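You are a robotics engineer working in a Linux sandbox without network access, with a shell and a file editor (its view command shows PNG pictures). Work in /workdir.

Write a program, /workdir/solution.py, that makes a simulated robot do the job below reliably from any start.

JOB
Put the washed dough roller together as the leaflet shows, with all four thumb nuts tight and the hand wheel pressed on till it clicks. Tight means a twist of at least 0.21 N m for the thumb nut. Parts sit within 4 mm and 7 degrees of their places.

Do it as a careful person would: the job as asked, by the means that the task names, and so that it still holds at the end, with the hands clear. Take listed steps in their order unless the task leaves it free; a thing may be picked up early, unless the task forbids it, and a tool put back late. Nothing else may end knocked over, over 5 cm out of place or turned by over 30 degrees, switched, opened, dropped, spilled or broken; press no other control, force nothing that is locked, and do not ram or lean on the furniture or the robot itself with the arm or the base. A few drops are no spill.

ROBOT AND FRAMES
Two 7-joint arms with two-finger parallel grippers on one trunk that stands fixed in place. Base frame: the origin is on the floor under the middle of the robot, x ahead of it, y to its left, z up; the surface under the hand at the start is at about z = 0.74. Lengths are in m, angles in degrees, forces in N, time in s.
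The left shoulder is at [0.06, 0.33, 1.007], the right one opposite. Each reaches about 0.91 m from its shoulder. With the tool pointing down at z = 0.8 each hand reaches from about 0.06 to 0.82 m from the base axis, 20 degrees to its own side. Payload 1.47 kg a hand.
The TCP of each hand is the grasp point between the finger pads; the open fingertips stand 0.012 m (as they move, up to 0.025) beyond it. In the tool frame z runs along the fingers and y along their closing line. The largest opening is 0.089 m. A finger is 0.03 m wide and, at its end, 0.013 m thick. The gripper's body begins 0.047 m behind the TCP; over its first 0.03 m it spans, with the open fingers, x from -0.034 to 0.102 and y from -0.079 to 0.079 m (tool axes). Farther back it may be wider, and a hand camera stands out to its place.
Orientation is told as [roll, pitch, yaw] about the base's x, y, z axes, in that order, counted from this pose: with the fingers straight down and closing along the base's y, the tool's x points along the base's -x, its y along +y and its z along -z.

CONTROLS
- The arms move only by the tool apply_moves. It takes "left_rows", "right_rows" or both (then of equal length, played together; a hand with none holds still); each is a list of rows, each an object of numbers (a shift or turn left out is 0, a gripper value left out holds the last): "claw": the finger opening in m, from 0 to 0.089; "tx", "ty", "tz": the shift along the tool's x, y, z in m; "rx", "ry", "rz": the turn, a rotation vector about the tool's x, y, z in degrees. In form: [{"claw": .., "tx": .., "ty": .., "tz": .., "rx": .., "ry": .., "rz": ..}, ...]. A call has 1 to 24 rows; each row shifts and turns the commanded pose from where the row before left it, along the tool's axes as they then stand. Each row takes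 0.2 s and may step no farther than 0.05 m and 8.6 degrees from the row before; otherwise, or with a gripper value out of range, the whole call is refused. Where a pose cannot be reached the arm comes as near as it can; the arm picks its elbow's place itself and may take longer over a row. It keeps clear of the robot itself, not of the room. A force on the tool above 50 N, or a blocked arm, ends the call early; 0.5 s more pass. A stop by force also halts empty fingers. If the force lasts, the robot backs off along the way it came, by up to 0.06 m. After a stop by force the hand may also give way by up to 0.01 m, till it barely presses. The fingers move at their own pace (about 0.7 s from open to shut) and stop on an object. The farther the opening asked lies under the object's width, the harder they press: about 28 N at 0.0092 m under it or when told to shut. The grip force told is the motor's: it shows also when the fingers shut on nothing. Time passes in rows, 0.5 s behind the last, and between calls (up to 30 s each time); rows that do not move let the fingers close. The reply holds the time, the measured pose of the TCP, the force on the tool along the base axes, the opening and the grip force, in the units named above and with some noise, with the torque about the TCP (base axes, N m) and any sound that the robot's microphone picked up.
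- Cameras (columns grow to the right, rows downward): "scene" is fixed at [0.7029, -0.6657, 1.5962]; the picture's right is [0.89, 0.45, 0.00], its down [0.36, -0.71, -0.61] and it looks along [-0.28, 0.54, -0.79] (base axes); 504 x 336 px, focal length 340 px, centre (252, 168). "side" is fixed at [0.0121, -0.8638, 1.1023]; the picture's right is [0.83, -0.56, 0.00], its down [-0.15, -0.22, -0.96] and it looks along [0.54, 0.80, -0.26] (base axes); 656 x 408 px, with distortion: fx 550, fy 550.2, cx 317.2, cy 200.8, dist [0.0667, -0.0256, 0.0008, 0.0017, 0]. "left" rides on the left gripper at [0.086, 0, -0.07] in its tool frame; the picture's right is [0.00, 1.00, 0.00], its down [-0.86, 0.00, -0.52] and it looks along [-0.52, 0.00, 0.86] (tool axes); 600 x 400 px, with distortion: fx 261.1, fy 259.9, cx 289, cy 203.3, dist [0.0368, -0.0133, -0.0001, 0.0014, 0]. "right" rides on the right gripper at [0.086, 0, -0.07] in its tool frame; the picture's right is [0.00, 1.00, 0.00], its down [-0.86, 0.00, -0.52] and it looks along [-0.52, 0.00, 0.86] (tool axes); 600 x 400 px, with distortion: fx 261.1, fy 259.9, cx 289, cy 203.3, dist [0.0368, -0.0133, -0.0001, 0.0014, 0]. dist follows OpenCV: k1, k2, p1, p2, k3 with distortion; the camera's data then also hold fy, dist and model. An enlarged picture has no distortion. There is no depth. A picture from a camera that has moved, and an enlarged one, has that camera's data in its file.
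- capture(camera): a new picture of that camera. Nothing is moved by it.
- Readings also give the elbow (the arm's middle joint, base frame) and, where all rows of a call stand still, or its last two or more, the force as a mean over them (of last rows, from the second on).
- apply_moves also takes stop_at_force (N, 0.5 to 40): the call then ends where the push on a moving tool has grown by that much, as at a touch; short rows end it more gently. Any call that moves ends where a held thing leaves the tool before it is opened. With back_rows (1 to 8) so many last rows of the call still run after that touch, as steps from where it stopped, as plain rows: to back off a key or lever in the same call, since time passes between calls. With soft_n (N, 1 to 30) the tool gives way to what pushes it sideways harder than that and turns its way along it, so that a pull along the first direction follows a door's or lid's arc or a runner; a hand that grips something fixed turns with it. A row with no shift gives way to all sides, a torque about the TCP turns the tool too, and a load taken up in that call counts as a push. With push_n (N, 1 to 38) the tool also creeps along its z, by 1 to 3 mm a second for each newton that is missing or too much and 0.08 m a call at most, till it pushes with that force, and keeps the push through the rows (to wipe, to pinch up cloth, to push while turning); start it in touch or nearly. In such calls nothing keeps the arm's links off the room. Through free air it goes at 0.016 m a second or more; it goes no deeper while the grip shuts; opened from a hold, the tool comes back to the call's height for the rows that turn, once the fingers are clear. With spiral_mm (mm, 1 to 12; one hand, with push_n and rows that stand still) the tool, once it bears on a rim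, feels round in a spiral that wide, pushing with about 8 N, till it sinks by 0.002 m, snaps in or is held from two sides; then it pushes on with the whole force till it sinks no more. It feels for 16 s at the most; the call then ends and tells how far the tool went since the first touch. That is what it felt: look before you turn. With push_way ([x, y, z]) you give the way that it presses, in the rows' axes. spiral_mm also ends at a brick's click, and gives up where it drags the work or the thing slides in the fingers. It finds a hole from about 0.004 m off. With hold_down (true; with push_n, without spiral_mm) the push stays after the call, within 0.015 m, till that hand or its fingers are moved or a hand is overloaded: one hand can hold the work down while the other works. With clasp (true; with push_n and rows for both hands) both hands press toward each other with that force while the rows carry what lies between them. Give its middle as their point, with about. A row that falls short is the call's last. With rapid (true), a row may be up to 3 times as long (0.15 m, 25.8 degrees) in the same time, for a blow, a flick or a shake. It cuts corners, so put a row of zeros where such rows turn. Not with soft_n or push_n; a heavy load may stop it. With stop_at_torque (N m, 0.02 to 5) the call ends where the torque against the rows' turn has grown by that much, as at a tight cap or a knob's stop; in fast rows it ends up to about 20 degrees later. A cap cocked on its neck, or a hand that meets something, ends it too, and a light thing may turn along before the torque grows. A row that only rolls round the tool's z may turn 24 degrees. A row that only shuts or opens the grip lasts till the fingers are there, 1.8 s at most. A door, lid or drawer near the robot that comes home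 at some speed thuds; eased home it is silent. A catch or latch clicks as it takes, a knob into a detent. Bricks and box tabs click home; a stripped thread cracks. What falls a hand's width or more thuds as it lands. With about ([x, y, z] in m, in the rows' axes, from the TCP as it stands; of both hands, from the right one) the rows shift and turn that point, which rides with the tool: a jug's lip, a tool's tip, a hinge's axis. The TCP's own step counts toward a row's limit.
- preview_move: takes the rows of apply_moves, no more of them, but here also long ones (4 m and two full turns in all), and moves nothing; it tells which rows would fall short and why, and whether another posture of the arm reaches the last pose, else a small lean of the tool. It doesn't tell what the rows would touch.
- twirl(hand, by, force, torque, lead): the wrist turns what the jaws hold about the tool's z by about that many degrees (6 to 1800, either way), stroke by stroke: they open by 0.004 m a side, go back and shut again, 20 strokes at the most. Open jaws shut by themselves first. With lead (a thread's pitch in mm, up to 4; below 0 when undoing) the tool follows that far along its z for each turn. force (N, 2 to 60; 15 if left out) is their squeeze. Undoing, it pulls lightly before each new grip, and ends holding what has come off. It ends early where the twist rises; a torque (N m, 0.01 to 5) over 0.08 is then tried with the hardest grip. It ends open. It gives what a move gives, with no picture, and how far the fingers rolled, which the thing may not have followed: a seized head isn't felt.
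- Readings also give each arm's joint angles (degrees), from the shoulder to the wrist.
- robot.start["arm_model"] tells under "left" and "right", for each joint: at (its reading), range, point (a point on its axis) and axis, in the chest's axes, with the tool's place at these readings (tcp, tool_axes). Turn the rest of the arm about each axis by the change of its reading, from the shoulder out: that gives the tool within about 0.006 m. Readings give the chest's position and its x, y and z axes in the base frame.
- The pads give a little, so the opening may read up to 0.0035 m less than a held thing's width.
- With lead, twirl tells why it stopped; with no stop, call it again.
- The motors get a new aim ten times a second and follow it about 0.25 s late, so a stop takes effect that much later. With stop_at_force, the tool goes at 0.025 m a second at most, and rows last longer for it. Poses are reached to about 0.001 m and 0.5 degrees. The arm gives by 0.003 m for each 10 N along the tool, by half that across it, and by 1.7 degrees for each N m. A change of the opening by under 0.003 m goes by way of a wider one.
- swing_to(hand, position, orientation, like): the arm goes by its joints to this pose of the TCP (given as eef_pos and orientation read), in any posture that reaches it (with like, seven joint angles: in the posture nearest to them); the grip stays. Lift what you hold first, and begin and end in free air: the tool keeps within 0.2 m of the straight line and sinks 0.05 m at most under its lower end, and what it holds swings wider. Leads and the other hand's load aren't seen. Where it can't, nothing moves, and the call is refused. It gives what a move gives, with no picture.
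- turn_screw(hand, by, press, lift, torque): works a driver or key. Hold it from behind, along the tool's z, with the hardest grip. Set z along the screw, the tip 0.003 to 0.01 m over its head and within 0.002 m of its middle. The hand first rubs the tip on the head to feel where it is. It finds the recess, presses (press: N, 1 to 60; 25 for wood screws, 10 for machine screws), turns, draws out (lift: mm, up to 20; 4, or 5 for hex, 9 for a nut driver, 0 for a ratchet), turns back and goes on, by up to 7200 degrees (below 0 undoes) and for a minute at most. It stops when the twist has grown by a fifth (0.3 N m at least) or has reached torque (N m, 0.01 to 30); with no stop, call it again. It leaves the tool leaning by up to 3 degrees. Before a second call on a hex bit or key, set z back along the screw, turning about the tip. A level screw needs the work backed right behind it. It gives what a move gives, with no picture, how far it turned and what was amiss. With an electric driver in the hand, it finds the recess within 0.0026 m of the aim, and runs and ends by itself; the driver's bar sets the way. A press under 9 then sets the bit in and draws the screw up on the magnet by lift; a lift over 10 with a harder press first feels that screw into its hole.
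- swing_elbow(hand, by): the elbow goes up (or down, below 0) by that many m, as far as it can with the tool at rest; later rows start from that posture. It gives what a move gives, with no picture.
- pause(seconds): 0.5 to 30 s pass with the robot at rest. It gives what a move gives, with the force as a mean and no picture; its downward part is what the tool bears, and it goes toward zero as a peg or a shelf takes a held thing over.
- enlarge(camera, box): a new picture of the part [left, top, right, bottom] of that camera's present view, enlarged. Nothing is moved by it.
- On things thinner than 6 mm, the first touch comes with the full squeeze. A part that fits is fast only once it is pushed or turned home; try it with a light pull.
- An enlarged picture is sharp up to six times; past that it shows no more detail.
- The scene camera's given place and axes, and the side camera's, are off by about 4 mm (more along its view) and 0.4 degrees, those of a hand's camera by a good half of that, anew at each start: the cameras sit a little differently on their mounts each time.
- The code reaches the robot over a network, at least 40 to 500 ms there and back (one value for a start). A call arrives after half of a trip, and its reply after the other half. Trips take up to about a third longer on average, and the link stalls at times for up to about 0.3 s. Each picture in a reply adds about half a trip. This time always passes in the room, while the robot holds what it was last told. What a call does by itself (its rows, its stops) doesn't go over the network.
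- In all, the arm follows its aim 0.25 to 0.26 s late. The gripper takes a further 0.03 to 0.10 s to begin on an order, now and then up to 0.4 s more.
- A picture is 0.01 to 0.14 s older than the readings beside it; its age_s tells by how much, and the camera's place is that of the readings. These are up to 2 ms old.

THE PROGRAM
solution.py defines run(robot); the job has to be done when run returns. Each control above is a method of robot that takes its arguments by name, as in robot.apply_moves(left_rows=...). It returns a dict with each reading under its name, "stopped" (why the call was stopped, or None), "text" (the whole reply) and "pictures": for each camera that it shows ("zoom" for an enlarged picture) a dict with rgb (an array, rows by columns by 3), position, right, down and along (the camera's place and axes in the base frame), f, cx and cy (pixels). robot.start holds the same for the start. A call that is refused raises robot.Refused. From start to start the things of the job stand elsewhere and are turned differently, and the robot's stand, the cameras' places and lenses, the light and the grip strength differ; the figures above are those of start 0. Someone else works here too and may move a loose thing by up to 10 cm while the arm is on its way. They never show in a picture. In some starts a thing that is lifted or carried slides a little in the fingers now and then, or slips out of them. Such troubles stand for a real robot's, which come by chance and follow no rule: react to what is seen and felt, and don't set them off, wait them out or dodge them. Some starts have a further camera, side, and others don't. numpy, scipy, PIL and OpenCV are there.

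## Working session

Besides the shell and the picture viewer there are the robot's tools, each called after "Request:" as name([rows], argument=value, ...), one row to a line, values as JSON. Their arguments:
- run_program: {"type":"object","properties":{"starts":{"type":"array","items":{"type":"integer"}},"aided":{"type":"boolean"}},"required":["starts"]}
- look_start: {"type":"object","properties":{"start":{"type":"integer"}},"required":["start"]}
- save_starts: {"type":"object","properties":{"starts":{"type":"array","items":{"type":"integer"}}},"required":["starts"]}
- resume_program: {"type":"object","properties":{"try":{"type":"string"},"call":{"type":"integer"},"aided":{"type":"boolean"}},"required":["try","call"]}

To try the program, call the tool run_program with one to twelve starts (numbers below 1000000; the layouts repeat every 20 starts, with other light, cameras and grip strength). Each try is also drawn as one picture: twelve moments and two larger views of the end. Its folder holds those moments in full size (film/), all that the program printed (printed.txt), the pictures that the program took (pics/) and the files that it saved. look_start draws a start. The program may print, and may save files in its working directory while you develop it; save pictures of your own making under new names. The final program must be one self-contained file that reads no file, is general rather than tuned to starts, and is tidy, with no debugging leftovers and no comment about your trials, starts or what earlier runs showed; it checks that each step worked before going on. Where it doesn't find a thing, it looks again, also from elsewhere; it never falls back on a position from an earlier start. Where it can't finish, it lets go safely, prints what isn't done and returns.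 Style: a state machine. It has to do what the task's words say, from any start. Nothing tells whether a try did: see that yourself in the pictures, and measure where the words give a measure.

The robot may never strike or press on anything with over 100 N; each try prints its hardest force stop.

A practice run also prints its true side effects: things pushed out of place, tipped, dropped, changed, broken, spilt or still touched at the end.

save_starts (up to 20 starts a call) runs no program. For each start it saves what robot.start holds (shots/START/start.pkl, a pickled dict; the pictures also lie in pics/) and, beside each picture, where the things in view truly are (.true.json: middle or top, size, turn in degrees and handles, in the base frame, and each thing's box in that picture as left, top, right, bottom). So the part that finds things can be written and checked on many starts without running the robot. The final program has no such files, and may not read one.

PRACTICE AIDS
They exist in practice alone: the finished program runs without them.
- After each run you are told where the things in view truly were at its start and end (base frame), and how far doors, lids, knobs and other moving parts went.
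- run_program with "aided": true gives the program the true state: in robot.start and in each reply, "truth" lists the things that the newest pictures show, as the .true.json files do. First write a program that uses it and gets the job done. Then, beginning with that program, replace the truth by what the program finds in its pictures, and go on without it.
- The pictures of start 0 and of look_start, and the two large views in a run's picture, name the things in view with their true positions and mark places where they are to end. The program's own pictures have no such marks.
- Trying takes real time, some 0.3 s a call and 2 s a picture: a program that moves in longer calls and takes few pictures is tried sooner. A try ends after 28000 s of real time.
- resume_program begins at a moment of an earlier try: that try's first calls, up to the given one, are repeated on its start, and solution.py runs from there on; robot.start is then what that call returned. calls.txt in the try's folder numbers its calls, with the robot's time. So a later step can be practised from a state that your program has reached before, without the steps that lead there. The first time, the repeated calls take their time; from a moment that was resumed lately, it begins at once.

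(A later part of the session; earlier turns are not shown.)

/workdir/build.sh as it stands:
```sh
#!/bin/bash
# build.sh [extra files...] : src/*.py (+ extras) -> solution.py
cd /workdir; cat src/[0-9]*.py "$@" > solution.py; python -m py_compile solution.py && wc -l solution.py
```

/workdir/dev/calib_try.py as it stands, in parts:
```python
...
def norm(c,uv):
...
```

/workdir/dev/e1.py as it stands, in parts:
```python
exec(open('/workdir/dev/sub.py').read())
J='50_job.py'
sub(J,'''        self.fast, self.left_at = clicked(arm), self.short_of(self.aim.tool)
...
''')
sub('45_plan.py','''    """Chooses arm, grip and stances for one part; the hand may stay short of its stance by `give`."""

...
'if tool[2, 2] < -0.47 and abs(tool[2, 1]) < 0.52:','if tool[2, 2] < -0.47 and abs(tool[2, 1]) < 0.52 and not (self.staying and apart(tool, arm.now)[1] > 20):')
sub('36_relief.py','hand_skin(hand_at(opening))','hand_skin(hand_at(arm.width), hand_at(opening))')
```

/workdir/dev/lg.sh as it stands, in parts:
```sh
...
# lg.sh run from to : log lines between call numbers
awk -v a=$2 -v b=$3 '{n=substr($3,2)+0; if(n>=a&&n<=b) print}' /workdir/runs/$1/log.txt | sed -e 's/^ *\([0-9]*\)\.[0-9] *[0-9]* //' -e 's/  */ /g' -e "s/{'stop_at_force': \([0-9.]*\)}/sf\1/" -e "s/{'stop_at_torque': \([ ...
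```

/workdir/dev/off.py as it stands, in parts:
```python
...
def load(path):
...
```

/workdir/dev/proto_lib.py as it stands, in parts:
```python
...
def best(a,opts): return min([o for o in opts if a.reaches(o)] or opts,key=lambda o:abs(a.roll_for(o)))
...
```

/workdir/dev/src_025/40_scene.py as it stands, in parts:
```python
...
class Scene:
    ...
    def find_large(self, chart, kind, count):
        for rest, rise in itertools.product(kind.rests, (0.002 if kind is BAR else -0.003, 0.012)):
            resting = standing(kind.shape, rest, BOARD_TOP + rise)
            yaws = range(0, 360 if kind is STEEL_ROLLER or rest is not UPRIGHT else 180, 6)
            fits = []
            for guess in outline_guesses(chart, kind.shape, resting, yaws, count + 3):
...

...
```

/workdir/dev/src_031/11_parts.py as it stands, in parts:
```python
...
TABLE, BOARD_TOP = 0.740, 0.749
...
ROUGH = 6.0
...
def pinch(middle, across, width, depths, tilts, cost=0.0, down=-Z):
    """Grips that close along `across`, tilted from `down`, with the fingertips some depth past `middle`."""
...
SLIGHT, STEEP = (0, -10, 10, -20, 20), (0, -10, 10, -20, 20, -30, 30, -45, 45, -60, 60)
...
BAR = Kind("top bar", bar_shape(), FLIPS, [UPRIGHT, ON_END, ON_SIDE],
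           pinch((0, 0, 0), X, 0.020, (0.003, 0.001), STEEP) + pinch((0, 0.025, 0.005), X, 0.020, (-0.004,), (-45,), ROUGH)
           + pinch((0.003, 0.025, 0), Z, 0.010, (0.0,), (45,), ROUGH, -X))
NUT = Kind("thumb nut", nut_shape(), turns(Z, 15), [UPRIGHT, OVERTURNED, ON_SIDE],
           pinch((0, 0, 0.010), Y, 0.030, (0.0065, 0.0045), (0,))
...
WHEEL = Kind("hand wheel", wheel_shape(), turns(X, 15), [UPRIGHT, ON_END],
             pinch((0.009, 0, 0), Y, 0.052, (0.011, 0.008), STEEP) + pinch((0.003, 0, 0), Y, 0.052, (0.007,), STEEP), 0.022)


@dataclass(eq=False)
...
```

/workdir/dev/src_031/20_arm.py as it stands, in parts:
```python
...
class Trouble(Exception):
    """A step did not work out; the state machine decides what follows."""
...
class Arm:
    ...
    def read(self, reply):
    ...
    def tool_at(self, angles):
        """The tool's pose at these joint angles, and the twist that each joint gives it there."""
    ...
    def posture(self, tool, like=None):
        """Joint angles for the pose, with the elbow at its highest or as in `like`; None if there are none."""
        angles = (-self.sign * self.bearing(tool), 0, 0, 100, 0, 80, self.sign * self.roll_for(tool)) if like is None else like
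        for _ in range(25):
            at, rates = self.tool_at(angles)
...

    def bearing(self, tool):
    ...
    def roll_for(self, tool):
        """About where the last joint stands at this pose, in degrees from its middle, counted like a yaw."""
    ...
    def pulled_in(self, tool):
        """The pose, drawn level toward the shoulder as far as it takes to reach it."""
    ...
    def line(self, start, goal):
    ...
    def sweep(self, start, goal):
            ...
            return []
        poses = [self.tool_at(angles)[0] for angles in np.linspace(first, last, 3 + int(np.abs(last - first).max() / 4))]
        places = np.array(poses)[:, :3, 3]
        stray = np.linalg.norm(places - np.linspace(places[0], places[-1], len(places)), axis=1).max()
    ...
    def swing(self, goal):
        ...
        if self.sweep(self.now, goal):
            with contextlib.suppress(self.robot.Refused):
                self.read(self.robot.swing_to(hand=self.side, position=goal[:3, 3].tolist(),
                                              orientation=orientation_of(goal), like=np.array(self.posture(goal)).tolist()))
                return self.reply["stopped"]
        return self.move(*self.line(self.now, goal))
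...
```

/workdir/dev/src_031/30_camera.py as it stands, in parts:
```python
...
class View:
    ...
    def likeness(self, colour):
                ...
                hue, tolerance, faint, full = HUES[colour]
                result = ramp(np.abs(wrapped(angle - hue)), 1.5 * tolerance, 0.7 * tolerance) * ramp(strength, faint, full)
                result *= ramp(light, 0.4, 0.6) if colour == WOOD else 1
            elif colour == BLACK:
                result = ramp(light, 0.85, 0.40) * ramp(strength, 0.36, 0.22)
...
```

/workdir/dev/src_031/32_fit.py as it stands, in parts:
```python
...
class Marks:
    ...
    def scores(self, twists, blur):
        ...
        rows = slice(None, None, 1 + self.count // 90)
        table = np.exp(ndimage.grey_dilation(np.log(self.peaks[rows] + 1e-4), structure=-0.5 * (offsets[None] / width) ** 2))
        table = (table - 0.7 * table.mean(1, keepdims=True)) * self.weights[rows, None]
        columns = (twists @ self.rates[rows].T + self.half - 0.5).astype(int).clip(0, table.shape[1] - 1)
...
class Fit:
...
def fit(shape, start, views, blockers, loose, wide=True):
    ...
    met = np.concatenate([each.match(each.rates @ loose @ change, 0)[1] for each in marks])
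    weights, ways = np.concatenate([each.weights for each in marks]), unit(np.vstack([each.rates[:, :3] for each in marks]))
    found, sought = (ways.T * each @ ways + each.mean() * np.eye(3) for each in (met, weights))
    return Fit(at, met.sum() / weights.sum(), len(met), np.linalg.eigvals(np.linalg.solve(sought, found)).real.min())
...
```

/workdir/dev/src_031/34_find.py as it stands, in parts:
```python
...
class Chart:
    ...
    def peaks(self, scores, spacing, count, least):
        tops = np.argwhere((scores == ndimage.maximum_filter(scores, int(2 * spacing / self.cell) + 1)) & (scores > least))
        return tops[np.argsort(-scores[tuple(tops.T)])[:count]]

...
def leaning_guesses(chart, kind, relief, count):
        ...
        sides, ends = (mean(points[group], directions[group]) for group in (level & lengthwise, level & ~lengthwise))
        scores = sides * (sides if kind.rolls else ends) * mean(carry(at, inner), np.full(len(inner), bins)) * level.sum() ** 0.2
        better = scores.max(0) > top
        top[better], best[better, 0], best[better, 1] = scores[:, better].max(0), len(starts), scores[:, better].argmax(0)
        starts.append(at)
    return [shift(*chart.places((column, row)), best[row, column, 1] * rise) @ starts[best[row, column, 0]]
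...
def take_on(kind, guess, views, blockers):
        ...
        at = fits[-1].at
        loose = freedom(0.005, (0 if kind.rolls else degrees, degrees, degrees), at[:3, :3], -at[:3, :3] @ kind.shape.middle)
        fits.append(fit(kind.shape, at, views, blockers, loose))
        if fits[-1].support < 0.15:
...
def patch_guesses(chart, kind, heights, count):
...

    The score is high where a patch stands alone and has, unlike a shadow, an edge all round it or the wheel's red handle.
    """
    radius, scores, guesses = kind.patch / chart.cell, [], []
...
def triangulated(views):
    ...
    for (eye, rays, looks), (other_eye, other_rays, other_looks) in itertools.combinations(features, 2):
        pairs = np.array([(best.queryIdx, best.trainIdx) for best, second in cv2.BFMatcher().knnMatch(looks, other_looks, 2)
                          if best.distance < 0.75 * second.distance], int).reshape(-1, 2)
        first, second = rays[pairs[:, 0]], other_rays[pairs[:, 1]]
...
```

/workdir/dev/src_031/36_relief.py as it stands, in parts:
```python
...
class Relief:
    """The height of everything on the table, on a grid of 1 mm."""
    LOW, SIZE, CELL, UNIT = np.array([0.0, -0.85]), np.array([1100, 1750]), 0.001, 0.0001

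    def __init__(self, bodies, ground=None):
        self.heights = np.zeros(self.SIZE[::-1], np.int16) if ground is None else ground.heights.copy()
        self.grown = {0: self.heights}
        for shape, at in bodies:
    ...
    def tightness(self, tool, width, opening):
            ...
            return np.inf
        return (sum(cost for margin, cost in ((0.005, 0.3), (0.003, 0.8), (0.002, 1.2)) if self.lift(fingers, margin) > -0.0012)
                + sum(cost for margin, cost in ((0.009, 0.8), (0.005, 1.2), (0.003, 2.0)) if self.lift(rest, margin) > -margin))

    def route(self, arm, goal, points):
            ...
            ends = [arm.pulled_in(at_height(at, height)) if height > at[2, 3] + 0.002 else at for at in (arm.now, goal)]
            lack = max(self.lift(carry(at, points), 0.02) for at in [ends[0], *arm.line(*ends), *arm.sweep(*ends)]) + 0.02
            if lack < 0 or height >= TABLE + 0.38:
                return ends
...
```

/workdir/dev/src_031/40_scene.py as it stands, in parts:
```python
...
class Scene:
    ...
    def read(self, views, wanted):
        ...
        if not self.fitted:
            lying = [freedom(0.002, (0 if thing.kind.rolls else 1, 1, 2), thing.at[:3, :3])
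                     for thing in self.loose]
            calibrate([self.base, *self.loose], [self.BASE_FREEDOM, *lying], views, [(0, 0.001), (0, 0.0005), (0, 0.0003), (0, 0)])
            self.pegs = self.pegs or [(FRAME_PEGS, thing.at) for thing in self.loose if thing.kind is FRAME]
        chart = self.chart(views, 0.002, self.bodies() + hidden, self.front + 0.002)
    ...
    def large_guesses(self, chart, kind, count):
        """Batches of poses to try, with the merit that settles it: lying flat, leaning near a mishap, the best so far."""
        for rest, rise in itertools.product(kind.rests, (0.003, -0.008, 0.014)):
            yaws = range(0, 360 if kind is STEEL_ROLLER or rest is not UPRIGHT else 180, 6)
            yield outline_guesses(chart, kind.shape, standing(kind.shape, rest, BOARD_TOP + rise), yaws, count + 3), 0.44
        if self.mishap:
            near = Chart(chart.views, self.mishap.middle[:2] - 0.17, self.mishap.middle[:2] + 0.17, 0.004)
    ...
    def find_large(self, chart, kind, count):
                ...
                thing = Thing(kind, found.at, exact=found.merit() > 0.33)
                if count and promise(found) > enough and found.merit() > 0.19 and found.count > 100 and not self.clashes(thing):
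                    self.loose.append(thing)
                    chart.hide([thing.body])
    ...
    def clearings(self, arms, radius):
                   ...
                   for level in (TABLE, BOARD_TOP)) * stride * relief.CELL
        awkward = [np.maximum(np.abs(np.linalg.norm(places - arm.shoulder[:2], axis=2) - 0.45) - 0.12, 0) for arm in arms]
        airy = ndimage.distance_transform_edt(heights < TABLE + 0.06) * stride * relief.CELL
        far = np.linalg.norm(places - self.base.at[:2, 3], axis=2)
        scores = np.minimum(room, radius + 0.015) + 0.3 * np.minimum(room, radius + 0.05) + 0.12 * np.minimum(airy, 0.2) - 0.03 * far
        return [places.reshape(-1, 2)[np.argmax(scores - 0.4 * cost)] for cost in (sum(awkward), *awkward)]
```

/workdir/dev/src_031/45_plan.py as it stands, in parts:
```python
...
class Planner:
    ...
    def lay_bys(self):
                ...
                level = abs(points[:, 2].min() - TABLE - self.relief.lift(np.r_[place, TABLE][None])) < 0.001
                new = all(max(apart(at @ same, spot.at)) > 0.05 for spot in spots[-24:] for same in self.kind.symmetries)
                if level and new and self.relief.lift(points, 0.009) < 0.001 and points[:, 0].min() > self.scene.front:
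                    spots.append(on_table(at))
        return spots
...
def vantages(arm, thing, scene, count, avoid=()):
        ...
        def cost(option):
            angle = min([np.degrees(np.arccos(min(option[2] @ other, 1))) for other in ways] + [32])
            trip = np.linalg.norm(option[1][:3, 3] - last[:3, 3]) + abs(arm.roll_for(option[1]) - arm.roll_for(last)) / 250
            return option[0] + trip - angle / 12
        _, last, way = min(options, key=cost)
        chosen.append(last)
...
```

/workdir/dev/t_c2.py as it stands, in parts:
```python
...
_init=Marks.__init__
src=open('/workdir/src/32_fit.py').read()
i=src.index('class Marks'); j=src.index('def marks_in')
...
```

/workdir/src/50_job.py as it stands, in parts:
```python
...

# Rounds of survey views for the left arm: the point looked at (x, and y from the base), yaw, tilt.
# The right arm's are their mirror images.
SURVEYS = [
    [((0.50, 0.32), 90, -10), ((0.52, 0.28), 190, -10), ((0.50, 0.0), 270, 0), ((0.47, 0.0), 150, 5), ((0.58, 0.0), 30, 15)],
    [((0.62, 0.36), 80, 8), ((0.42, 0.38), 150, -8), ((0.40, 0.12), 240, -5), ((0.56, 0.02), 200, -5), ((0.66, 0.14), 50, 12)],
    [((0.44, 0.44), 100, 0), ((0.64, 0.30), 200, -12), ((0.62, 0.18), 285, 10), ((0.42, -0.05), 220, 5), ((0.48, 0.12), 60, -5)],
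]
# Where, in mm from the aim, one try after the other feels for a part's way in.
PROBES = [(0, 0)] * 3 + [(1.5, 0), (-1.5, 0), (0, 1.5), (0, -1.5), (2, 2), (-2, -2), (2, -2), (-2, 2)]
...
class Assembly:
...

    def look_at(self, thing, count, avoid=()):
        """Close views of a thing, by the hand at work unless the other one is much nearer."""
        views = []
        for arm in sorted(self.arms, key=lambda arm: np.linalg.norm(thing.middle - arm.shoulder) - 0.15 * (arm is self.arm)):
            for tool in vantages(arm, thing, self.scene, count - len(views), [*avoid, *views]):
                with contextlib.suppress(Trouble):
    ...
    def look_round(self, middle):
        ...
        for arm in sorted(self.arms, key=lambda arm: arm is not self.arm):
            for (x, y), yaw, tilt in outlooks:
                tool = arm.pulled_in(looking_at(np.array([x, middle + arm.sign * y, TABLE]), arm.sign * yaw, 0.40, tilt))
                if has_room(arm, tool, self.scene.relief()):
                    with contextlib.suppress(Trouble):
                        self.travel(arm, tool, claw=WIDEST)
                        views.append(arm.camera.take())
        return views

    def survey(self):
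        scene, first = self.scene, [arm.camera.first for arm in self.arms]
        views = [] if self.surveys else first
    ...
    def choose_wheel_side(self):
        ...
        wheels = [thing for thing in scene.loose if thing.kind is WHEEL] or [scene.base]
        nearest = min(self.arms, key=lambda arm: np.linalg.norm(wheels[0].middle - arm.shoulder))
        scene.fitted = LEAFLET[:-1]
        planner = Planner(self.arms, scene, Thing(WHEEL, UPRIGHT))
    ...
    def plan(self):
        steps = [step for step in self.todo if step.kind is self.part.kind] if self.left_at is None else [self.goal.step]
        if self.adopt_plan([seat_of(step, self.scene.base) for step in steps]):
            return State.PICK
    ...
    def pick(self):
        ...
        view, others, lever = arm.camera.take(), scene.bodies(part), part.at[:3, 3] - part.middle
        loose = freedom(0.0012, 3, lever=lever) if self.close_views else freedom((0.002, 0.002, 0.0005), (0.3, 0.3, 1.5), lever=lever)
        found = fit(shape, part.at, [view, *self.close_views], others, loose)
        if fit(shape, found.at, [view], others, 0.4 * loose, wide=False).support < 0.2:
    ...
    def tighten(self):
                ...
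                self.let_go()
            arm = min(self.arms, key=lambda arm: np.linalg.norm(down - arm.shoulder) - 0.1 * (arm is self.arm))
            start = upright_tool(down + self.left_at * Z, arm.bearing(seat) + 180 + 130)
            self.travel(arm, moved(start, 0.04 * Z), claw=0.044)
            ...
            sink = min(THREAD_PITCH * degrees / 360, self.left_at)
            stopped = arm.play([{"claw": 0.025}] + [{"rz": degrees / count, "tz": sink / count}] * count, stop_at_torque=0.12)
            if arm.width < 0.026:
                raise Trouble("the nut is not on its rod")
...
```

```bash
cd /workdir; cat > /tmp/e.py <<'E'
exec(open('/workdir/dev/sub.py').read())
sub('11_parts.py',
'''           pinch((0, 0, 0), X, 0.020, (0.003, 0.001), STEEP) + pinch((0, 0.025, 0.005), X, 0.020, (-0.004,), (-45,), ROUGH)
''','''           pinch((0, 0, 0), X, 0.020, (0.003, 0.001), STEEP)
           + pinch((0, 0.025, 0.005), X, 0.020, (-0.004,), (-45,), ROUGH)
''',
'''             pinch((0.009, 0, 0), Y, 0.052, (0.011, 0.008), STEEP) + pinch((0.003, 0, 0), Y, 0.052, (0.007,), STEEP), 0.022)
''','''             pinch((0.009, 0, 0), Y, 0.052, (0.011, 0.008), STEEP)
             + pinch((0.003, 0, 0), Y, 0.052, (0.007,), STEEP), 0.022)
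''')
sub('20_arm.py',
'''        angles = (-self.sign * self.bearing(tool), 0, 0, 100, 0, 80, self.sign * self.roll_for(tool)) if like is None else like
''','''        elbow_high = -self.sign * self.bearing(tool), 0, 0, 100, 0, 80, self.sign * self.roll_for(tool)
        angles = elbow_high if like is None else like
''',
'''        poses = [self.tool_at(angles)[0] for angles in np.linspace(first, last, 3 + int(np.abs(last - first).max() / 4))]
''','''        count = 3 + int(np.abs(last - first).max() / 4)
        poses = [self.tool_at(angles)[0] for angles in np.linspace(first, last, count)]
''',
'''            with contextlib.suppress(self.robot.Refused):
                self.read(self.robot.swing_to(hand=self.side, position=goal[:3, 3].tolist(),
                                              orientation=orientation_of(goal), like=np.array(self.posture(goal)).tolist()))
''','''            place, angles = goal[:3, 3].tolist(), np.array(self.posture(goal)).tolist()
            with contextlib.suppress(self.robot.Refused):
                self.read(self.robot.swing_to(hand=self.side, position=place, orientation=orientation_of(goal),
                                              like=angles))
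''')
sub('30_camera.py',
'''                result = ramp(np.abs(wrapped(angle - hue)), 1.5 * tolerance, 0.7 * tolerance) * ramp(strength, faint, full)
                result *= ramp(light, 0.4, 0.6) if colour == WOOD else 1
''','''                result = ramp(np.abs(wrapped(angle - hue)), 1.5 * tolerance, 0.7 * tolerance)
                result *= ramp(strength, faint, full) * (ramp(light, 0.4, 0.6) if colour == WOOD else 1)
''')
sub('32_fit.py',
'''        table = np.exp(ndimage.grey_dilation(np.log(self.peaks[rows] + 1e-4), structure=-0.5 * (offsets[None] / width) ** 2))
''','''        bell = -0.5 * (offsets[None] / width) ** 2
        table = np.exp(ndimage.grey_dilation(np.log(self.peaks[rows] + 1e-4), structure=bell))
''',
'''    weights, ways = np.concatenate([each.weights for each in marks]), unit(np.vstack([each.rates[:, :3] for each in marks]))
''','''    weights = np.concatenate([each.weights for each in marks])
    ways = unit(np.vstack([each.rates[:, :3] for each in marks]))
''')
sub('34_find.py',
'''        tops = np.argwhere((scores == ndimage.maximum_filter(scores, int(2 * spacing / self.cell) + 1)) & (scores > least))
''','''        highest = ndimage.maximum_filter(scores, int(2 * spacing / self.cell) + 1)
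        tops = np.argwhere((scores == highest) & (scores > least))
''',
'''        scores = sides * (sides if kind.rolls else ends) * mean(carry(at, inner), np.full(len(inner), bins)) * level.sum() ** 0.2
        better = scores.max(0) > top
        top[better], best[better, 0], best[better, 1] = scores[:, better].max(0), len(starts), scores[:, better].argmax(0)
''','''        tint = mean(carry(at, inner), np.full(len(inner), bins))
        scores = sides * (sides if kind.rolls else ends) * tint * level.sum() ** 0.2
        better = scores.max(0) > top
        top[better] = scores[:, better].max(0)
        best[better, 0], best[better, 1] = len(starts), scores[:, better].argmax(0)
''',
'''        loose = freedom(0.005, (0 if kind.rolls else degrees, degrees, degrees), at[:3, :3], -at[:3, :3] @ kind.shape.middle)
''','''        axes, angles = at[:3, :3], (0 if kind.rolls else degrees, degrees, degrees)
        loose = freedom(0.005, angles, axes, -axes @ kind.shape.middle)
''',
'''    The score is high where a patch stands alone and has, unlike a shadow, an edge all round it or the wheel's red handle.
''','''    The score is high where a patch stands alone and has what a shadow lacks:
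    an edge all round it, or the wheel's red handle.
''',
'''        pairs = np.array([(best.queryIdx, best.trainIdx) for best, second in cv2.BFMatcher().knnMatch(looks, other_looks, 2)
''','''        matches = cv2.BFMatcher().knnMatch(looks, other_looks, 2)
        pairs = np.array([(best.queryIdx, best.trainIdx) for best, second in matches
''')
sub('36_relief.py',
'''        return (sum(cost for margin, cost in ((0.005, 0.3), (0.003, 0.8), (0.002, 1.2)) if self.lift(fingers, margin) > -0.0012)
                + sum(cost for margin, cost in ((0.009, 0.8), (0.005, 1.2), (0.003, 2.0)) if self.lift(rest, margin) > -margin))
''','''        return (sum(cost for margin, cost in self.FINGER_SQUEEZE if self.lift(fingers, margin) > -0.0012)
                + sum(cost for margin, cost in self.BODY_SQUEEZE if self.lift(rest, margin) > -margin))
''',
'''    LOW, SIZE, CELL, UNIT = np.array([0.0, -0.85]), np.array([1100, 1750]), 0.001, 0.0001
''','''    LOW, SIZE, CELL, UNIT = np.array([0.0, -0.85]), np.array([1100, 1750]), 0.001, 0.0001
    # What it costs to have something within each margin of the fingers, and of the rest of the hand.
    FINGER_SQUEEZE = (0.005, 0.3), (0.003, 0.8), (0.002, 1.2)
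    BODY_SQUEEZE = (0.009, 0.8), (0.005, 1.2), (0.003, 2.0)
''',
'''            lack = max(self.lift(carry(at, points), 0.02) for at in [ends[0], *arm.line(*ends), *arm.sweep(*ends)]) + 0.02
''','''            way = [ends[0], *arm.line(*ends), *arm.sweep(*ends)]
            lack = max(self.lift(carry(at, points), 0.02) for at in way) + 0.02
''')
sub('40_scene.py',
'''            lying = [freedom(0.002, (0 if thing.kind.rolls else 1, 1, 2), thing.at[:3, :3])
                     for thing in self.loose]
            calibrate([self.base, *self.loose], [self.BASE_FREEDOM, *lying], views, [(0, 0.001), (0, 0.0005), (0, 0.0003), (0, 0)])
''','''            lying = [freedom(0.002, (0 if thing.kind.rolls else 1, 1, 2), thing.at[:3, :3]) for thing in self.loose]
            rounds = [(0, 0.001), (0, 0.0005), (0, 0.0003), (0, 0)]
            calibrate([self.base, *self.loose], [self.BASE_FREEDOM, *lying], views, rounds)
''',
'''        """Batches of poses to try, with the merit that settles it: lying flat, leaning near a mishap, the best so far."""
''','''        """Batches of poses to try, each with the merit that settles the search.

        First come those lying flat, then those leaning near a mishap; at last the best so far has to do.
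        """
''',
'''            yield outline_guesses(chart, kind.shape, standing(kind.shape, rest, BOARD_TOP + rise), yaws, count + 3), 0.44
''','''            resting = standing(kind.shape, rest, BOARD_TOP + rise)
            yield outline_guesses(chart, kind.shape, resting, yaws, count + 3), 0.44
''',
'''                if count and promise(found) > enough and found.merit() > 0.19 and found.count > 100 and not self.clashes(thing):
''','''                likely = promise(found) > enough and found.merit() > 0.19 and found.count > 100
                if count and likely and not self.clashes(thing):
''',
'''        awkward = [np.maximum(np.abs(np.linalg.norm(places - arm.shoulder[:2], axis=2) - 0.45) - 0.12, 0) for arm in arms]
''','''        reaches = [np.linalg.norm(places - arm.shoulder[:2], axis=2) for arm in arms]
        awkward = [np.maximum(np.abs(reach - 0.45) - 0.12, 0) for reach in reaches]
''',
'''        scores = np.minimum(room, radius + 0.015) + 0.3 * np.minimum(room, radius + 0.05) + 0.12 * np.minimum(airy, 0.2) - 0.03 * far
''','''        scores = (np.minimum(room, radius + 0.015) + 0.3 * np.minimum(room, radius + 0.05)
                  + 0.12 * np.minimum(airy, 0.2) - 0.03 * far)
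''')
sub('45_plan.py',
'''                new = all(max(apart(at @ same, spot.at)) > 0.05 for spot in spots[-24:] for same in self.kind.symmetries)
''','''                new = all(max(apart(at @ same, spot.at)) > 0.05
                          for spot in spots[-24:] for same in self.kind.symmetries)
''',
'''            trip = np.linalg.norm(option[1][:3, 3] - last[:3, 3]) + abs(arm.roll_for(option[1]) - arm.roll_for(last)) / 250
            return option[0] + trip - angle / 12
''','''            trip = apart(option[1], last)[0] + abs(arm.roll_for(option[1]) - arm.roll_for(last)) / 250
            return option[0] + trip - angle / 12
''')
between('50_job.py','# Rounds of survey views','# Where, in mm from','''# Rounds of survey views for the left arm: the point looked at (x, and y from the base), yaw, tilt.
# The right arm's are their mirror images.
SURVEYS = [
    [(0.50, 0.32, 90, -10), (0.52, 0.28, 190, -10), (0.50, 0.0, 270, 0), (0.47, 0.0, 150, 5), (0.58, 0.0, 30, 15)],
    [(0.62, 0.36, 80, 8), (0.42, 0.38, 150, -8), (0.40, 0.12, 240, -5), (0.56, 0.02, 200, -5), (0.66, 0.14, 50, 12)],
    [(0.44, 0.44, 100, 0), (0.64, 0.30, 200, -12), (0.62, 0.18, 285, 10), (0.42, -0.05, 220, 5), (0.48, 0.12, 60, -5)],
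]
''')
sub('50_job.py',
'''        views = []
        for arm in sorted(self.arms, key=lambda arm: np.linalg.norm(thing.middle - arm.shoulder) - 0.15 * (arm is self.arm)):
''','''        views = []
        for arm in self.nearest_arms(thing.middle, 0.15):
''',
'''    def look_at(self, thing, count, avoid=()):
''','''    def nearest_arms(self, place, lead=0.0):
        """The arms by their distance from the place; the one at work counts as so much nearer."""
        return sorted(self.arms, key=lambda arm: np.linalg.norm(place - arm.shoulder) - lead * (arm is self.arm))

    def look_at(self, thing, count, avoid=()):
''',
'''        nearest = min(self.arms, key=lambda arm: np.linalg.norm(wheels[0].middle - arm.shoulder))
''','''        nearest = self.nearest_arms(wheels[0].middle)[0]
''',
'''            arm = min(self.arms, key=lambda arm: np.linalg.norm(down - arm.shoulder) - 0.1 * (arm is self.arm))
''','''            arm = self.nearest_arms(down, 0.1)[0]
''',
'''            for (x, y), yaw, tilt in outlooks:
                tool = arm.pulled_in(looking_at(np.array([x, middle + arm.sign * y, TABLE]), arm.sign * yaw, 0.40, tilt))
''','''            for x, y, yaw, tilt in outlooks:
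                point = np.array([x, middle + arm.sign * y, TABLE])
                tool = arm.pulled_in(looking_at(point, arm.sign * yaw, 0.40, tilt))
''',
'''                        views.append(arm.camera.take())
        return views
''','''                        views.append(arm.camera.take())
        if not views:
            raise Trouble("neither hand gets a look at the table")
        return views
''',
'''        steps = [step for step in self.todo if step.kind is self.part.kind] if self.left_at is None else [self.goal.step]
''','''        alike = [step for step in self.todo if step.kind is self.part.kind]
        steps = alike if self.left_at is None else [self.goal.step]
''',
'''        loose = freedom(0.0012, 3, lever=lever) if self.close_views else freedom((0.002, 0.002, 0.0005), (0.3, 0.3, 1.5), lever=lever)
''','''        shifts, degrees = (0.0012, 3) if self.close_views else ((0.002, 0.002, 0.0005), (0.3, 0.3, 1.5))
        loose = freedom(shifts, degrees, lever=lever)
''',
'''            stopped = arm.play([{"claw": 0.025}] + [{"rz": degrees / count, "tz": sink / count}] * count, stop_at_torque=0.12)
''','''            stroke = [{"rz": degrees / count, "tz": sink / count}] * count
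            stopped = arm.play([{"claw": 0.025}] + stroke, stop_at_torque=0.12)
''')
E
python /tmp/e.py && ./build.sh && awk 'length>120' solution.py | wc -l
cat > /tmp/unused.py <<'E'
import ast,re,collections
src=open('/workdir/solution.py').read(); t=ast.parse(src)
names=collections.Counter(re.findall(r'[A-Za-z_]\w*',src))
defs=set()
for n in ast.walk(t):
    if isinstance(n,(ast.FunctionDef,ast.ClassDef)): defs.add(n.name)
    if isinstance(n,ast.Name) and isinstance(n.ctx,ast.Store): defs.add(n.id)
    if isinstance(n,ast.Attribute) and isinstance(n.ctx,ast.Store): defs.add(n.attr)
    if isinstance(n,ast.alias): defs.add((n.asname or n.name).split('.')[0])
print([d for d in defs if names[d]<2])
for f in ast.walk(t):
    if isinstance(f,ast.FunctionDef):
        loads={n.id for n in ast.walk(f) if isinstance(n,ast.Name) and isinstance(n.ctx,ast.Load)}
        st={n.id for n in ast.walk(f) if isinstance(n,ast.Name) and isinstance(n.ctx,ast.Store)}|{a.arg for a in f.args.args}
        u=[s for s in st-loads if s not in('_','self')]
        if u: print(f.name,u)
attrs_s={n.attr for n in ast.walk(t) if isinstance(n,ast.Attribute) and isinstance(n.ctx,ast.Store)}
attrs_l={n.attr for n in ast.walk(t) if isinstance(n,ast.Attribute) and isinstance(n.ctx,ast.Load)}
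print(attrs_s-attrs_l)
E
python /tmp/unused.py
```

```text
2302 solution.py
0
['set_down', 'release', 'finish', 'recover', 'check']
set()
```

```bash
cd /workdir; for d in runs/022* runs/027* runs/030* runs/031*; do grep -H -B3 "Dropped" $d/log.txt | grep -v " fit " | sed -e 's/runs.//' -e 's/.log.txt//' -e "s/{'hand'.*'like[^}]*}/swing/" -e 's/ T\[[^]]*\]//' -e 's/ e\[[^]]*\]//' -e 's/  */ /g' | cut -c1-200 | tail -3; done
```

```text
027_start200- 481.2 687 #285 l 1r p[611.8 332.8 782.3] o[ 10.4 4.2 -89.1] F[-0.3 -0.3 1.3] w20.6 
027_start200- 483.4 690 #286 l 6r p[611.6 334.1 806.5] o[ 10.4 4.3 -89.1] F[-0.2 0.4 0.1] w0.1 stopped in row 6 (left hand): the held thing left the tool; the commanded pose is now the measured one 
027_start200: 483.4 690 #286 TROUBLE pick Dropped('the top bar has left the fingers')
027_start201- 478.2 646 #236 l 7r p[512.7 428.8 949.1] o[ -0.3 9.9 179.5] F[-0.5 0.1 -0.6] w6.2 
027_start201- 480.4 648 #237 l 0r swing p[412.3 149.3 961.6] o[ -0.1 9.8 101.6] F[-0.1 0.2 0.6] w0.0 heard: thud stopped (left hand): the held thing left the tool; the commanded pose is now the measur
027_start201: 480.4 648 #237 TROUBLE carry Dropped('the feed table has left the fingers')
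027_start202- 1039.5 1619 #557 r 8r p[ 435.7 -312.2 955.7] o[ 0.3 9.4 -102.8] F[-0.1 -0.2 0.3] w29.2 
027_start202- 1041.8 1621 #558 r 0r swing p[496.8 171.3 968.2] o[ -0.1 8.7 -117.4] F[-0.7 1.5 -1.2] w0.0 heard: thud, thud stopped (right hand): the held thing left the tool; the commanded pose is now
027_start202: 1041.8 1621 #558 TROUBLE carry Dropped('the thumb nut has left the fingers')
027_start204- 677.5 905 #361 l 8r p[746. 406.5 962.7] o[ -0.5 10.4 130.7] F[-0.3 -0.3 -0.6] w5.9 
027_start204- 679.5 908 #362 l 0r swing p[ 630.2 182.6 1000.4] o[ 0.3 10.7 152.2] F[-1.4 -3.7 1.9] w0.0 heard: thud stopped (left hand): the held thing left the tool; the commanded pose is now the mea
027_start204: 679.5 908 #362 TROUBLE carry Dropped('the feed table has left the fingers')
030_start248- 319.2 461 #146 l 3r p[ 278. -221.1 811.6] o[ 0. 4.6 170. ] F[ 0.1 0. -0.2] w27.8 
030_start248- 321.8 465 #147 l 8r p[ 365.6 -139.5 839.7] o[ 0.3 -20.2 134.7] F[0.6 0.1 0.5] w0.0 
030_start248: 321.8 465 #147 TROUBLE set_down Dropped('the gap block has left the fingers')
030_start249- 577.4 818 #281 CARRY top block
030_start249- 579.2 820 #282 r 0r swing p[ 397.6 -109.3 829.7] o[ 1.3 -1.5 -136.5] F[ 0.9 -0.2 -0.6] w1.7 
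030_start249: 579.2 820 #282 TROUBLE carry Dropped('the top block has left the fingers')
030_start250- 1265.1 2144 #680 CARRY thumb nut
030_start250- 1266.5 2147 #681 r 0r swing p[ 517.8 -229.4 805.2] o[ 0. 9.6 -161.1] F[ 0.2 -0.1 -0.7] w0.1 
030_start250: 1266.5 2147 #681 TROUBLE carry Dropped('the thumb nut has left the fingers')
031_start259- 168.4 268 #68 CARRY side frame
031_start259- 169.8 270 #69 l 3r p[ 485. -110.4 897.9] o[ -0.1 -0.1 -179.7] F[-0.1 -0.1 0.3] w0.0 
031_start259: 169.8 270 #69 TROUBLE carry Dropped('the side frame has left the fingers')
031_start260- 1083.7 1632 #525 r 4r p[ 691.4 -292.7 843.7] o[ 0.7 1.2 65.4] F[-0.2 -0. 0.1] w29.7 
031_start260- 1086.2 1636 #526 r 0r swing p[ 493. -207.8 846.2] o[ 0.6 0. 152.1] F[0. 0.7 0.2] w0.0 
031_start260: 1086.2 1636 #526 TROUBLE carry Dropped('the thumb nut has left the fingers')
031_start263- 566.4 774 #318 CARRY top bar
031_start263- 569.1 777 #319 l 0r swing p[584.7 133.8 855.3] o[ -0.8 3.4 164.8] F[-0.9 -1. -0.6] w0.1 stopped (left hand): the held thing left the tool; the commanded pose is now the measured one 
031_start263: 569.1 777 #319 TROUBLE carry Dropped('the top bar has left the fingers')
031_start269- 1032.9 1439 #464 r 7r p[ 659.6 -121.9 931.5] o[ 1.1 -0.3 -88.1] F[-0.5 0.2 0.3] w30.1 
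031_start269- 1035.6 1443 #465 r 0r swing p[381.8 181.7 951.1] o[ 0.2 0. -119.4] F[-1.4 0.2 -0.6] w0.0 heard: thud stopped (right hand): the held thing left the tool; the commanded pose is now the mea
031_start269: 1035.6 1443 #465 TROUBLE carry Dropped('the thumb nut has left the fingers')
```

```bash
cd /workdir; ls start0/pics shots/0 shots/0/pics 2>/dev/null; python - <<'E'
import json,glob
for f in sorted(glob.glob('/workdir/shots/0/pics/*scene*.true.json'))[:1]:
    d=json.load(open(f))
    for t in (d if isinstance(d,list) else d.get('things',d)):
        print({k:v for k,v in t.items() if k!='box'})
E
```

```text
shots/0:
pics
start.pkl

shots/0/pics:
000_left.json
000_left.png
000_left.true.json
000_right.json
000_right.png
000_right.true.json
000_scene.json
000_scene.png
000_scene.true.json
000_side.json
000_side.png
000_side.true.json

start0/pics:
000_left.json
000_left.png
000_right.json
000_right.png
000_scene.json
000_scene.png
000_side.json
000_side.png
{'name': 'roller base', 'centre': [0.379, -0.058, 0.821], 'size': [0.22, 0.14, 0.162], 'yaw': 95.0, 'tilt': 0, 'foot_top_z': [0.74, 0.902]}
{'name': 'steel roller', 'centre': [0.381, 0.25, 0.769], 'size': [0.04, 0.04, 0.215], 'yaw': -180.0, 'tilt': 90, 'foot_top_z': [0.748, 0.79]}
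{'name': 'wooden roller', 'centre': [0.456, 0.26, 0.769], 'size': [0.04, 0.04, 0.194], 'yaw': -180.0, 'tilt': 90, 'foot_top_z': [0.748, 0.79]}
{'name': 'side frame', 'centre': [0.56, -0.24, 0.81], 'size': [0.02, 0.096, 0.123], 'yaw': -90.0, 'tilt': 0, 'foot_top_z': [0.749, 0.872]}
{'name': 'gap block', 'centre': [0.469, -0.375, 0.765], 'size': [0.028, 0.028, 0.032], 'yaw': -102.0, 'tilt': 0, 'foot_top_z': [0.749, 0.781]}
{'name': 'top block', 'centre': [0.732, -0.353, 0.753], 'size': [0.028, 0.028, 0.026], 'yaw': -149.0, 'tilt': 0, 'foot_top_z': [0.74, 0.766]}
{'name': 'top bar', 'centre': [0.615, 0.335, 0.761], 'size': [0.02, 0.096, 0.01], 'yaw': -180.0, 'tilt': 0, 'foot_top_z': [0.756, 0.766]}
{'name': 'feed table', 'centre': [0.734, 0.276, 0.753], 'size': [0.132, 0.058, 0.026], 'yaw': 73.0, 'tilt': 0, 'foot_top_z': [0.74, 0.766]}
{'name': 'side frame', 'centre': [0.56, -0.31, 0.81], 'size': [0.02, 0.096, 0.123], 'yaw': -90.0, 'tilt': 0, 'foot_top_z': [0.749, 0.872]}
{'name': 'gap block', 'centre': [0.518, -0.172, 0.756], 'size': [0.028, 0.028, 0.032], 'yaw': 53.0, 'tilt': 0, 'foot_top_z': [0.74, 0.772]}
{'name': 'top block', 'centre': [0.424, -0.296, 0.762], 'size': [0.028, 0.028, 0.026], 'yaw': 27.0, 'tilt': 0, 'foot_top_z': [0.749, 0.775]}
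{'name': 'top bar', 'centre': [0.615, 0.185, 0.761], 'size': [0.02, 0.096, 0.01], 'yaw': -180.0, 'tilt': 0, 'foot_top_z': [0.756, 0.766]}
{'name': 'feed table', 'centre': [0.537, 0.288, 0.762], 'size': [0.132, 0.058, 0.026], 'yaw': -99.0, 'tilt': 0, 'foot_top_z': [0.749, 0.775]}
{'name': 'hand wheel', 'centre': [0.561, -0.412, 0.775], 'size': [0.052, 0.052, 0.052], 'yaw': 178.0, 'tilt': 90, 'foot_top_z': [0.748, 0.801]}
{'name': 'thumb nut', 'centre': [0.69, -0.294, 0.747], 'size': [0.03, 0.03, 0.015], 'yaw': -169.0, 'tilt': 0, 'foot_top_z': [0.74, 0.755]}
{'name': 'thumb nut', 'centre': [0.575, -0.117, 0.747], 'size': [0.03, 0.03, 0.015], 'yaw': -59.0, 'tilt': 0, 'foot_top_z': [0.74, 0.755]}
```

View /workdir/start0/pics/000_scene.png

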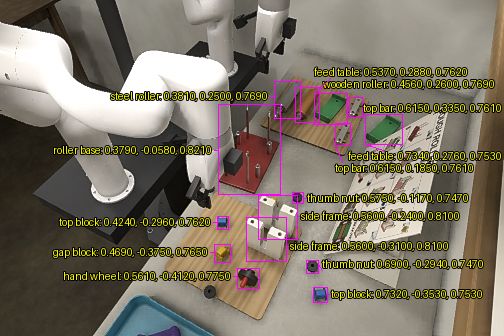

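```bash
cd /workdir; python - <<'E'
import json,glob
for s in range(20):
    seen={}
    for f in sorted(glob.glob(f'/workdir/shots/{s}/pics/*.true.json')):
        d=json.load(open(f))
        for t in (d if isinstance(d,list) else d.get('things',d)):
            seen.setdefault(t['name'],t)
    print(s,[(n,seen[n]['centre'][:2],seen[n]['yaw']) for n in ('roller base','steel roller','hand wheel') if n in seen])
E
for d in runs/030* runs/031*; do echo $d $(grep -A3 " PRESS " $d/log.txt | grep -m1 " p\[" | sed -e 's/.*#[0-9]* *//' -e 's/ F.*//'); done; ls pics runs | head -60
```

```text
0 [('roller base', [0.379, -0.058], 95.0), ('steel roller', [0.381, 0.25], -180.0), ('hand wheel', [0.561, -0.412], 178.0)]
1 [('roller base', [0.49, 0.089], 12.0), ('steel roller', [0.381, 0.4], -180.0), ('hand wheel', [0.561, -0.262], 178.0)]
2 [('roller base', [0.42, 0.16], -90.0), ('steel roller', [0.333, 0.448], 180.0), ('hand wheel', [0.511, -0.212], 178.0)]
3 [('roller base', [0.473, -0.01], 166.0), ('steel roller', [0.381, 0.25], -180.0), ('hand wheel', [0.561, -0.412], 178.0)]
4 [('roller base', [0.408, 0.004], -86.0), ('steel roller', [0.333, 0.282], -173.0), ('hand wheel', [0.511, -0.362], 178.0)]
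5 [('roller base', [0.548, 0.062], 11.0), ('steel roller', [0.431, 0.35], -180.0), ('hand wheel', [0.611, -0.312], 178.0)]
6 [('roller base', [0.387, 0.075], 28.0), ('steel roller', [0.334, 0.368], -176.0), ('hand wheel', [0.511, -0.312], 178.0)]
7 [('roller base', [0.463, 0.06], -89.0), ('steel roller', [0.381, 0.35], -180.0), ('hand wheel', [0.561, -0.312], 178.0)]
8 [('roller base', [0.469, 0.095], -131.0), ('steel roller', [0.331, 0.399], 180.0), ('hand wheel', [0.51, -0.262], 178.0)]
9 [('roller base', [0.414, 0.099], 90.0), ('steel roller', [0.333, 0.408], 174.0), ('hand wheel', [0.511, -0.262], 178.0)]
10 [('roller base', [0.576, -0.01], -91.0), ('steel roller', [0.482, 0.302], -175.0), ('hand wheel', [0.661, -0.362], 178.0)]
11 [('roller base', [0.508, -0.039], -174.0), ('steel roller', [0.381, 0.3], -180.0), ('hand wheel', [0.552, -0.349], 177.0)]
12 [('roller base', [0.528, 0.113], -156.0), ('steel roller', [0.381, 0.4], -180.0), ('hand wheel', [0.561, -0.262], 178.0)]
13 [('roller base', [0.375, 0.045], -13.0), ('steel roller', [0.331, 0.3], -180.0), ('hand wheel', [0.511, -0.362], 178.0)]
14 [('roller base', [0.489, 0.131], -2.0), ('steel roller', [0.431, 0.45], -180.0), ('hand wheel', [0.611, -0.212], 178.0)]
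15 [('roller base', [0.383, 0.183], -157.0), ('steel roller', [0.334, 0.467], 178.0), ('hand wheel', [0.511, -0.212], 178.0)]
16 [('roller base', [0.458, 0.179], 178.0), ('steel roller', [0.381, 0.449], 180.0), ('hand wheel', [0.56, -0.212], 178.0)]
17 [('roller base', [0.465, 0.037], -76.0), ('steel roller', [0.432, 0.357], -173.0), ('hand wheel', [0.61, -0.312], 178.0)]
18 [('roller base', [0.427, 0.085], -91.0), ('steel roller', [0.331, 0.4], -180.0), ('hand wheel', [0.504, -0.261], 177.0)]
19 [('roller base', [0.431, 0.146], 87.0), ('steel roller', [0.282, 0.471], 178.0), ('hand wheel', [0.46, -0.212], 178.0)]
runs/030_start248 r 3r p[385.7 -0.6 808.8] o[ 0.1 9.8 -131.4]
runs/030_start249 r 3r p[414. -27.8 810.4] o[ 0. 10.7 -89.6]
runs/030_start250 r 3r p[ 574.2 -137.5 809.1] o[ 0.1 10.7 -90.7]
runs/030_start251 r 3r p[381. -52. 809.1] o[ -0.1 9.7 -173.5]
runs/030_start252 r 3r p[412. 62.4 809.5] o[ -0.5 9.7 -156.4]
runs/030_start253 r 3r p[506.2 14.9 806.1] o[ 0.2 -18.4 167.3]
runs/030_start254 r 3r p[362.1 136.2 809.2] o[ 0.1 9.5 178.3]
runs/030_start255 r 3r p[265.9 134.4 807.7] o[ -0.3 8.9 -157. ]
runs/030_start256 r 3r p[329.8 183.8 808.9] o[ 0.1 10.4 177.7]
runs/030_start257 r 3r p[496.7 -86.2 808.2] o[ -0.3 9.3 -75.7]
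runs/031_start258 r 3r p[425.3 -42.3 808.9] o[ -0.3 10.3 -91.1]
runs/031_start259 r 3r p[424.3 18. 808.1] o[ -0.1 10.1 -92.7]
runs/031_start260 r 3r p[367.1 76.3 805.1] o[ 0. -18.9 -85.1]
runs/031_start261 r 3r p[365.4 62.8 809.5] o[ -0.2 9.3 -168.2]
runs/031_start262 r 3r p[421. 32.1 808.8] o[ 0.1 9.3 -90.1]
runs/031_start263 r 3r p[340.8 21.5 805. ] o[ -0.1 -19.7 -14.3]
runs/031_start264 r 3r p[ 416.7 -128.8 804.8] o[ 0.1 10.6 -86.3]
runs/031_start265 r 3r p[423.6 36.1 809.3] o[ -0.3 9.7 -168.9]
runs/031_start266 r 3r p[274.9 15.1 808.6] o[ -0.1 8.8 -151.6]
runs/031_start267 r 3r p[464.8 -68. 808.1] o[ -0.4 9.9 -88.7]
runs/031_start268 r 3r p[385. -1.4 808.7] o[ -0.2 9.4 -131.5]
runs/031_start269 r 3r p[413.8 -27.5 809. ] o[ 0.4 10. -89.6]
pics:

runs:
002_start1
003_start0
004_start0
005_start0
006_start0
007_start0
008_start1
008_start19
008_start5
009_start10
009_start11
009_start12
009_start15
009_start18
009_start19
009_start4
009_start6
009_start7
009_start8
010_start0
011_start0
012_start0
013_start0
014_start0
015_start0
016_start0
017_start0
017_start11
018_start0
018_start10
018_start19
018_start4
019_start0
020_start1
020_start19
020_start2
020_start3
021_start25
021_start26
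021_start27
021_start28
021_start29
021_start31
022_start32
022_start33
022_start34
022_start35
022_start36
022_start48
023_start30
023_start37
023_start38
023_start39
023_start40
023_start44
024_start60
024_start61
```

```bash
cd /workdir; rm -rf dev/src_032; cp -r src dev/src_032; ./build.sh dev/shim.py; df -h /workdir | tail -1
```

```text
2398 solution.py
/dev/vda        252G  5.9G   76G   8% /
```

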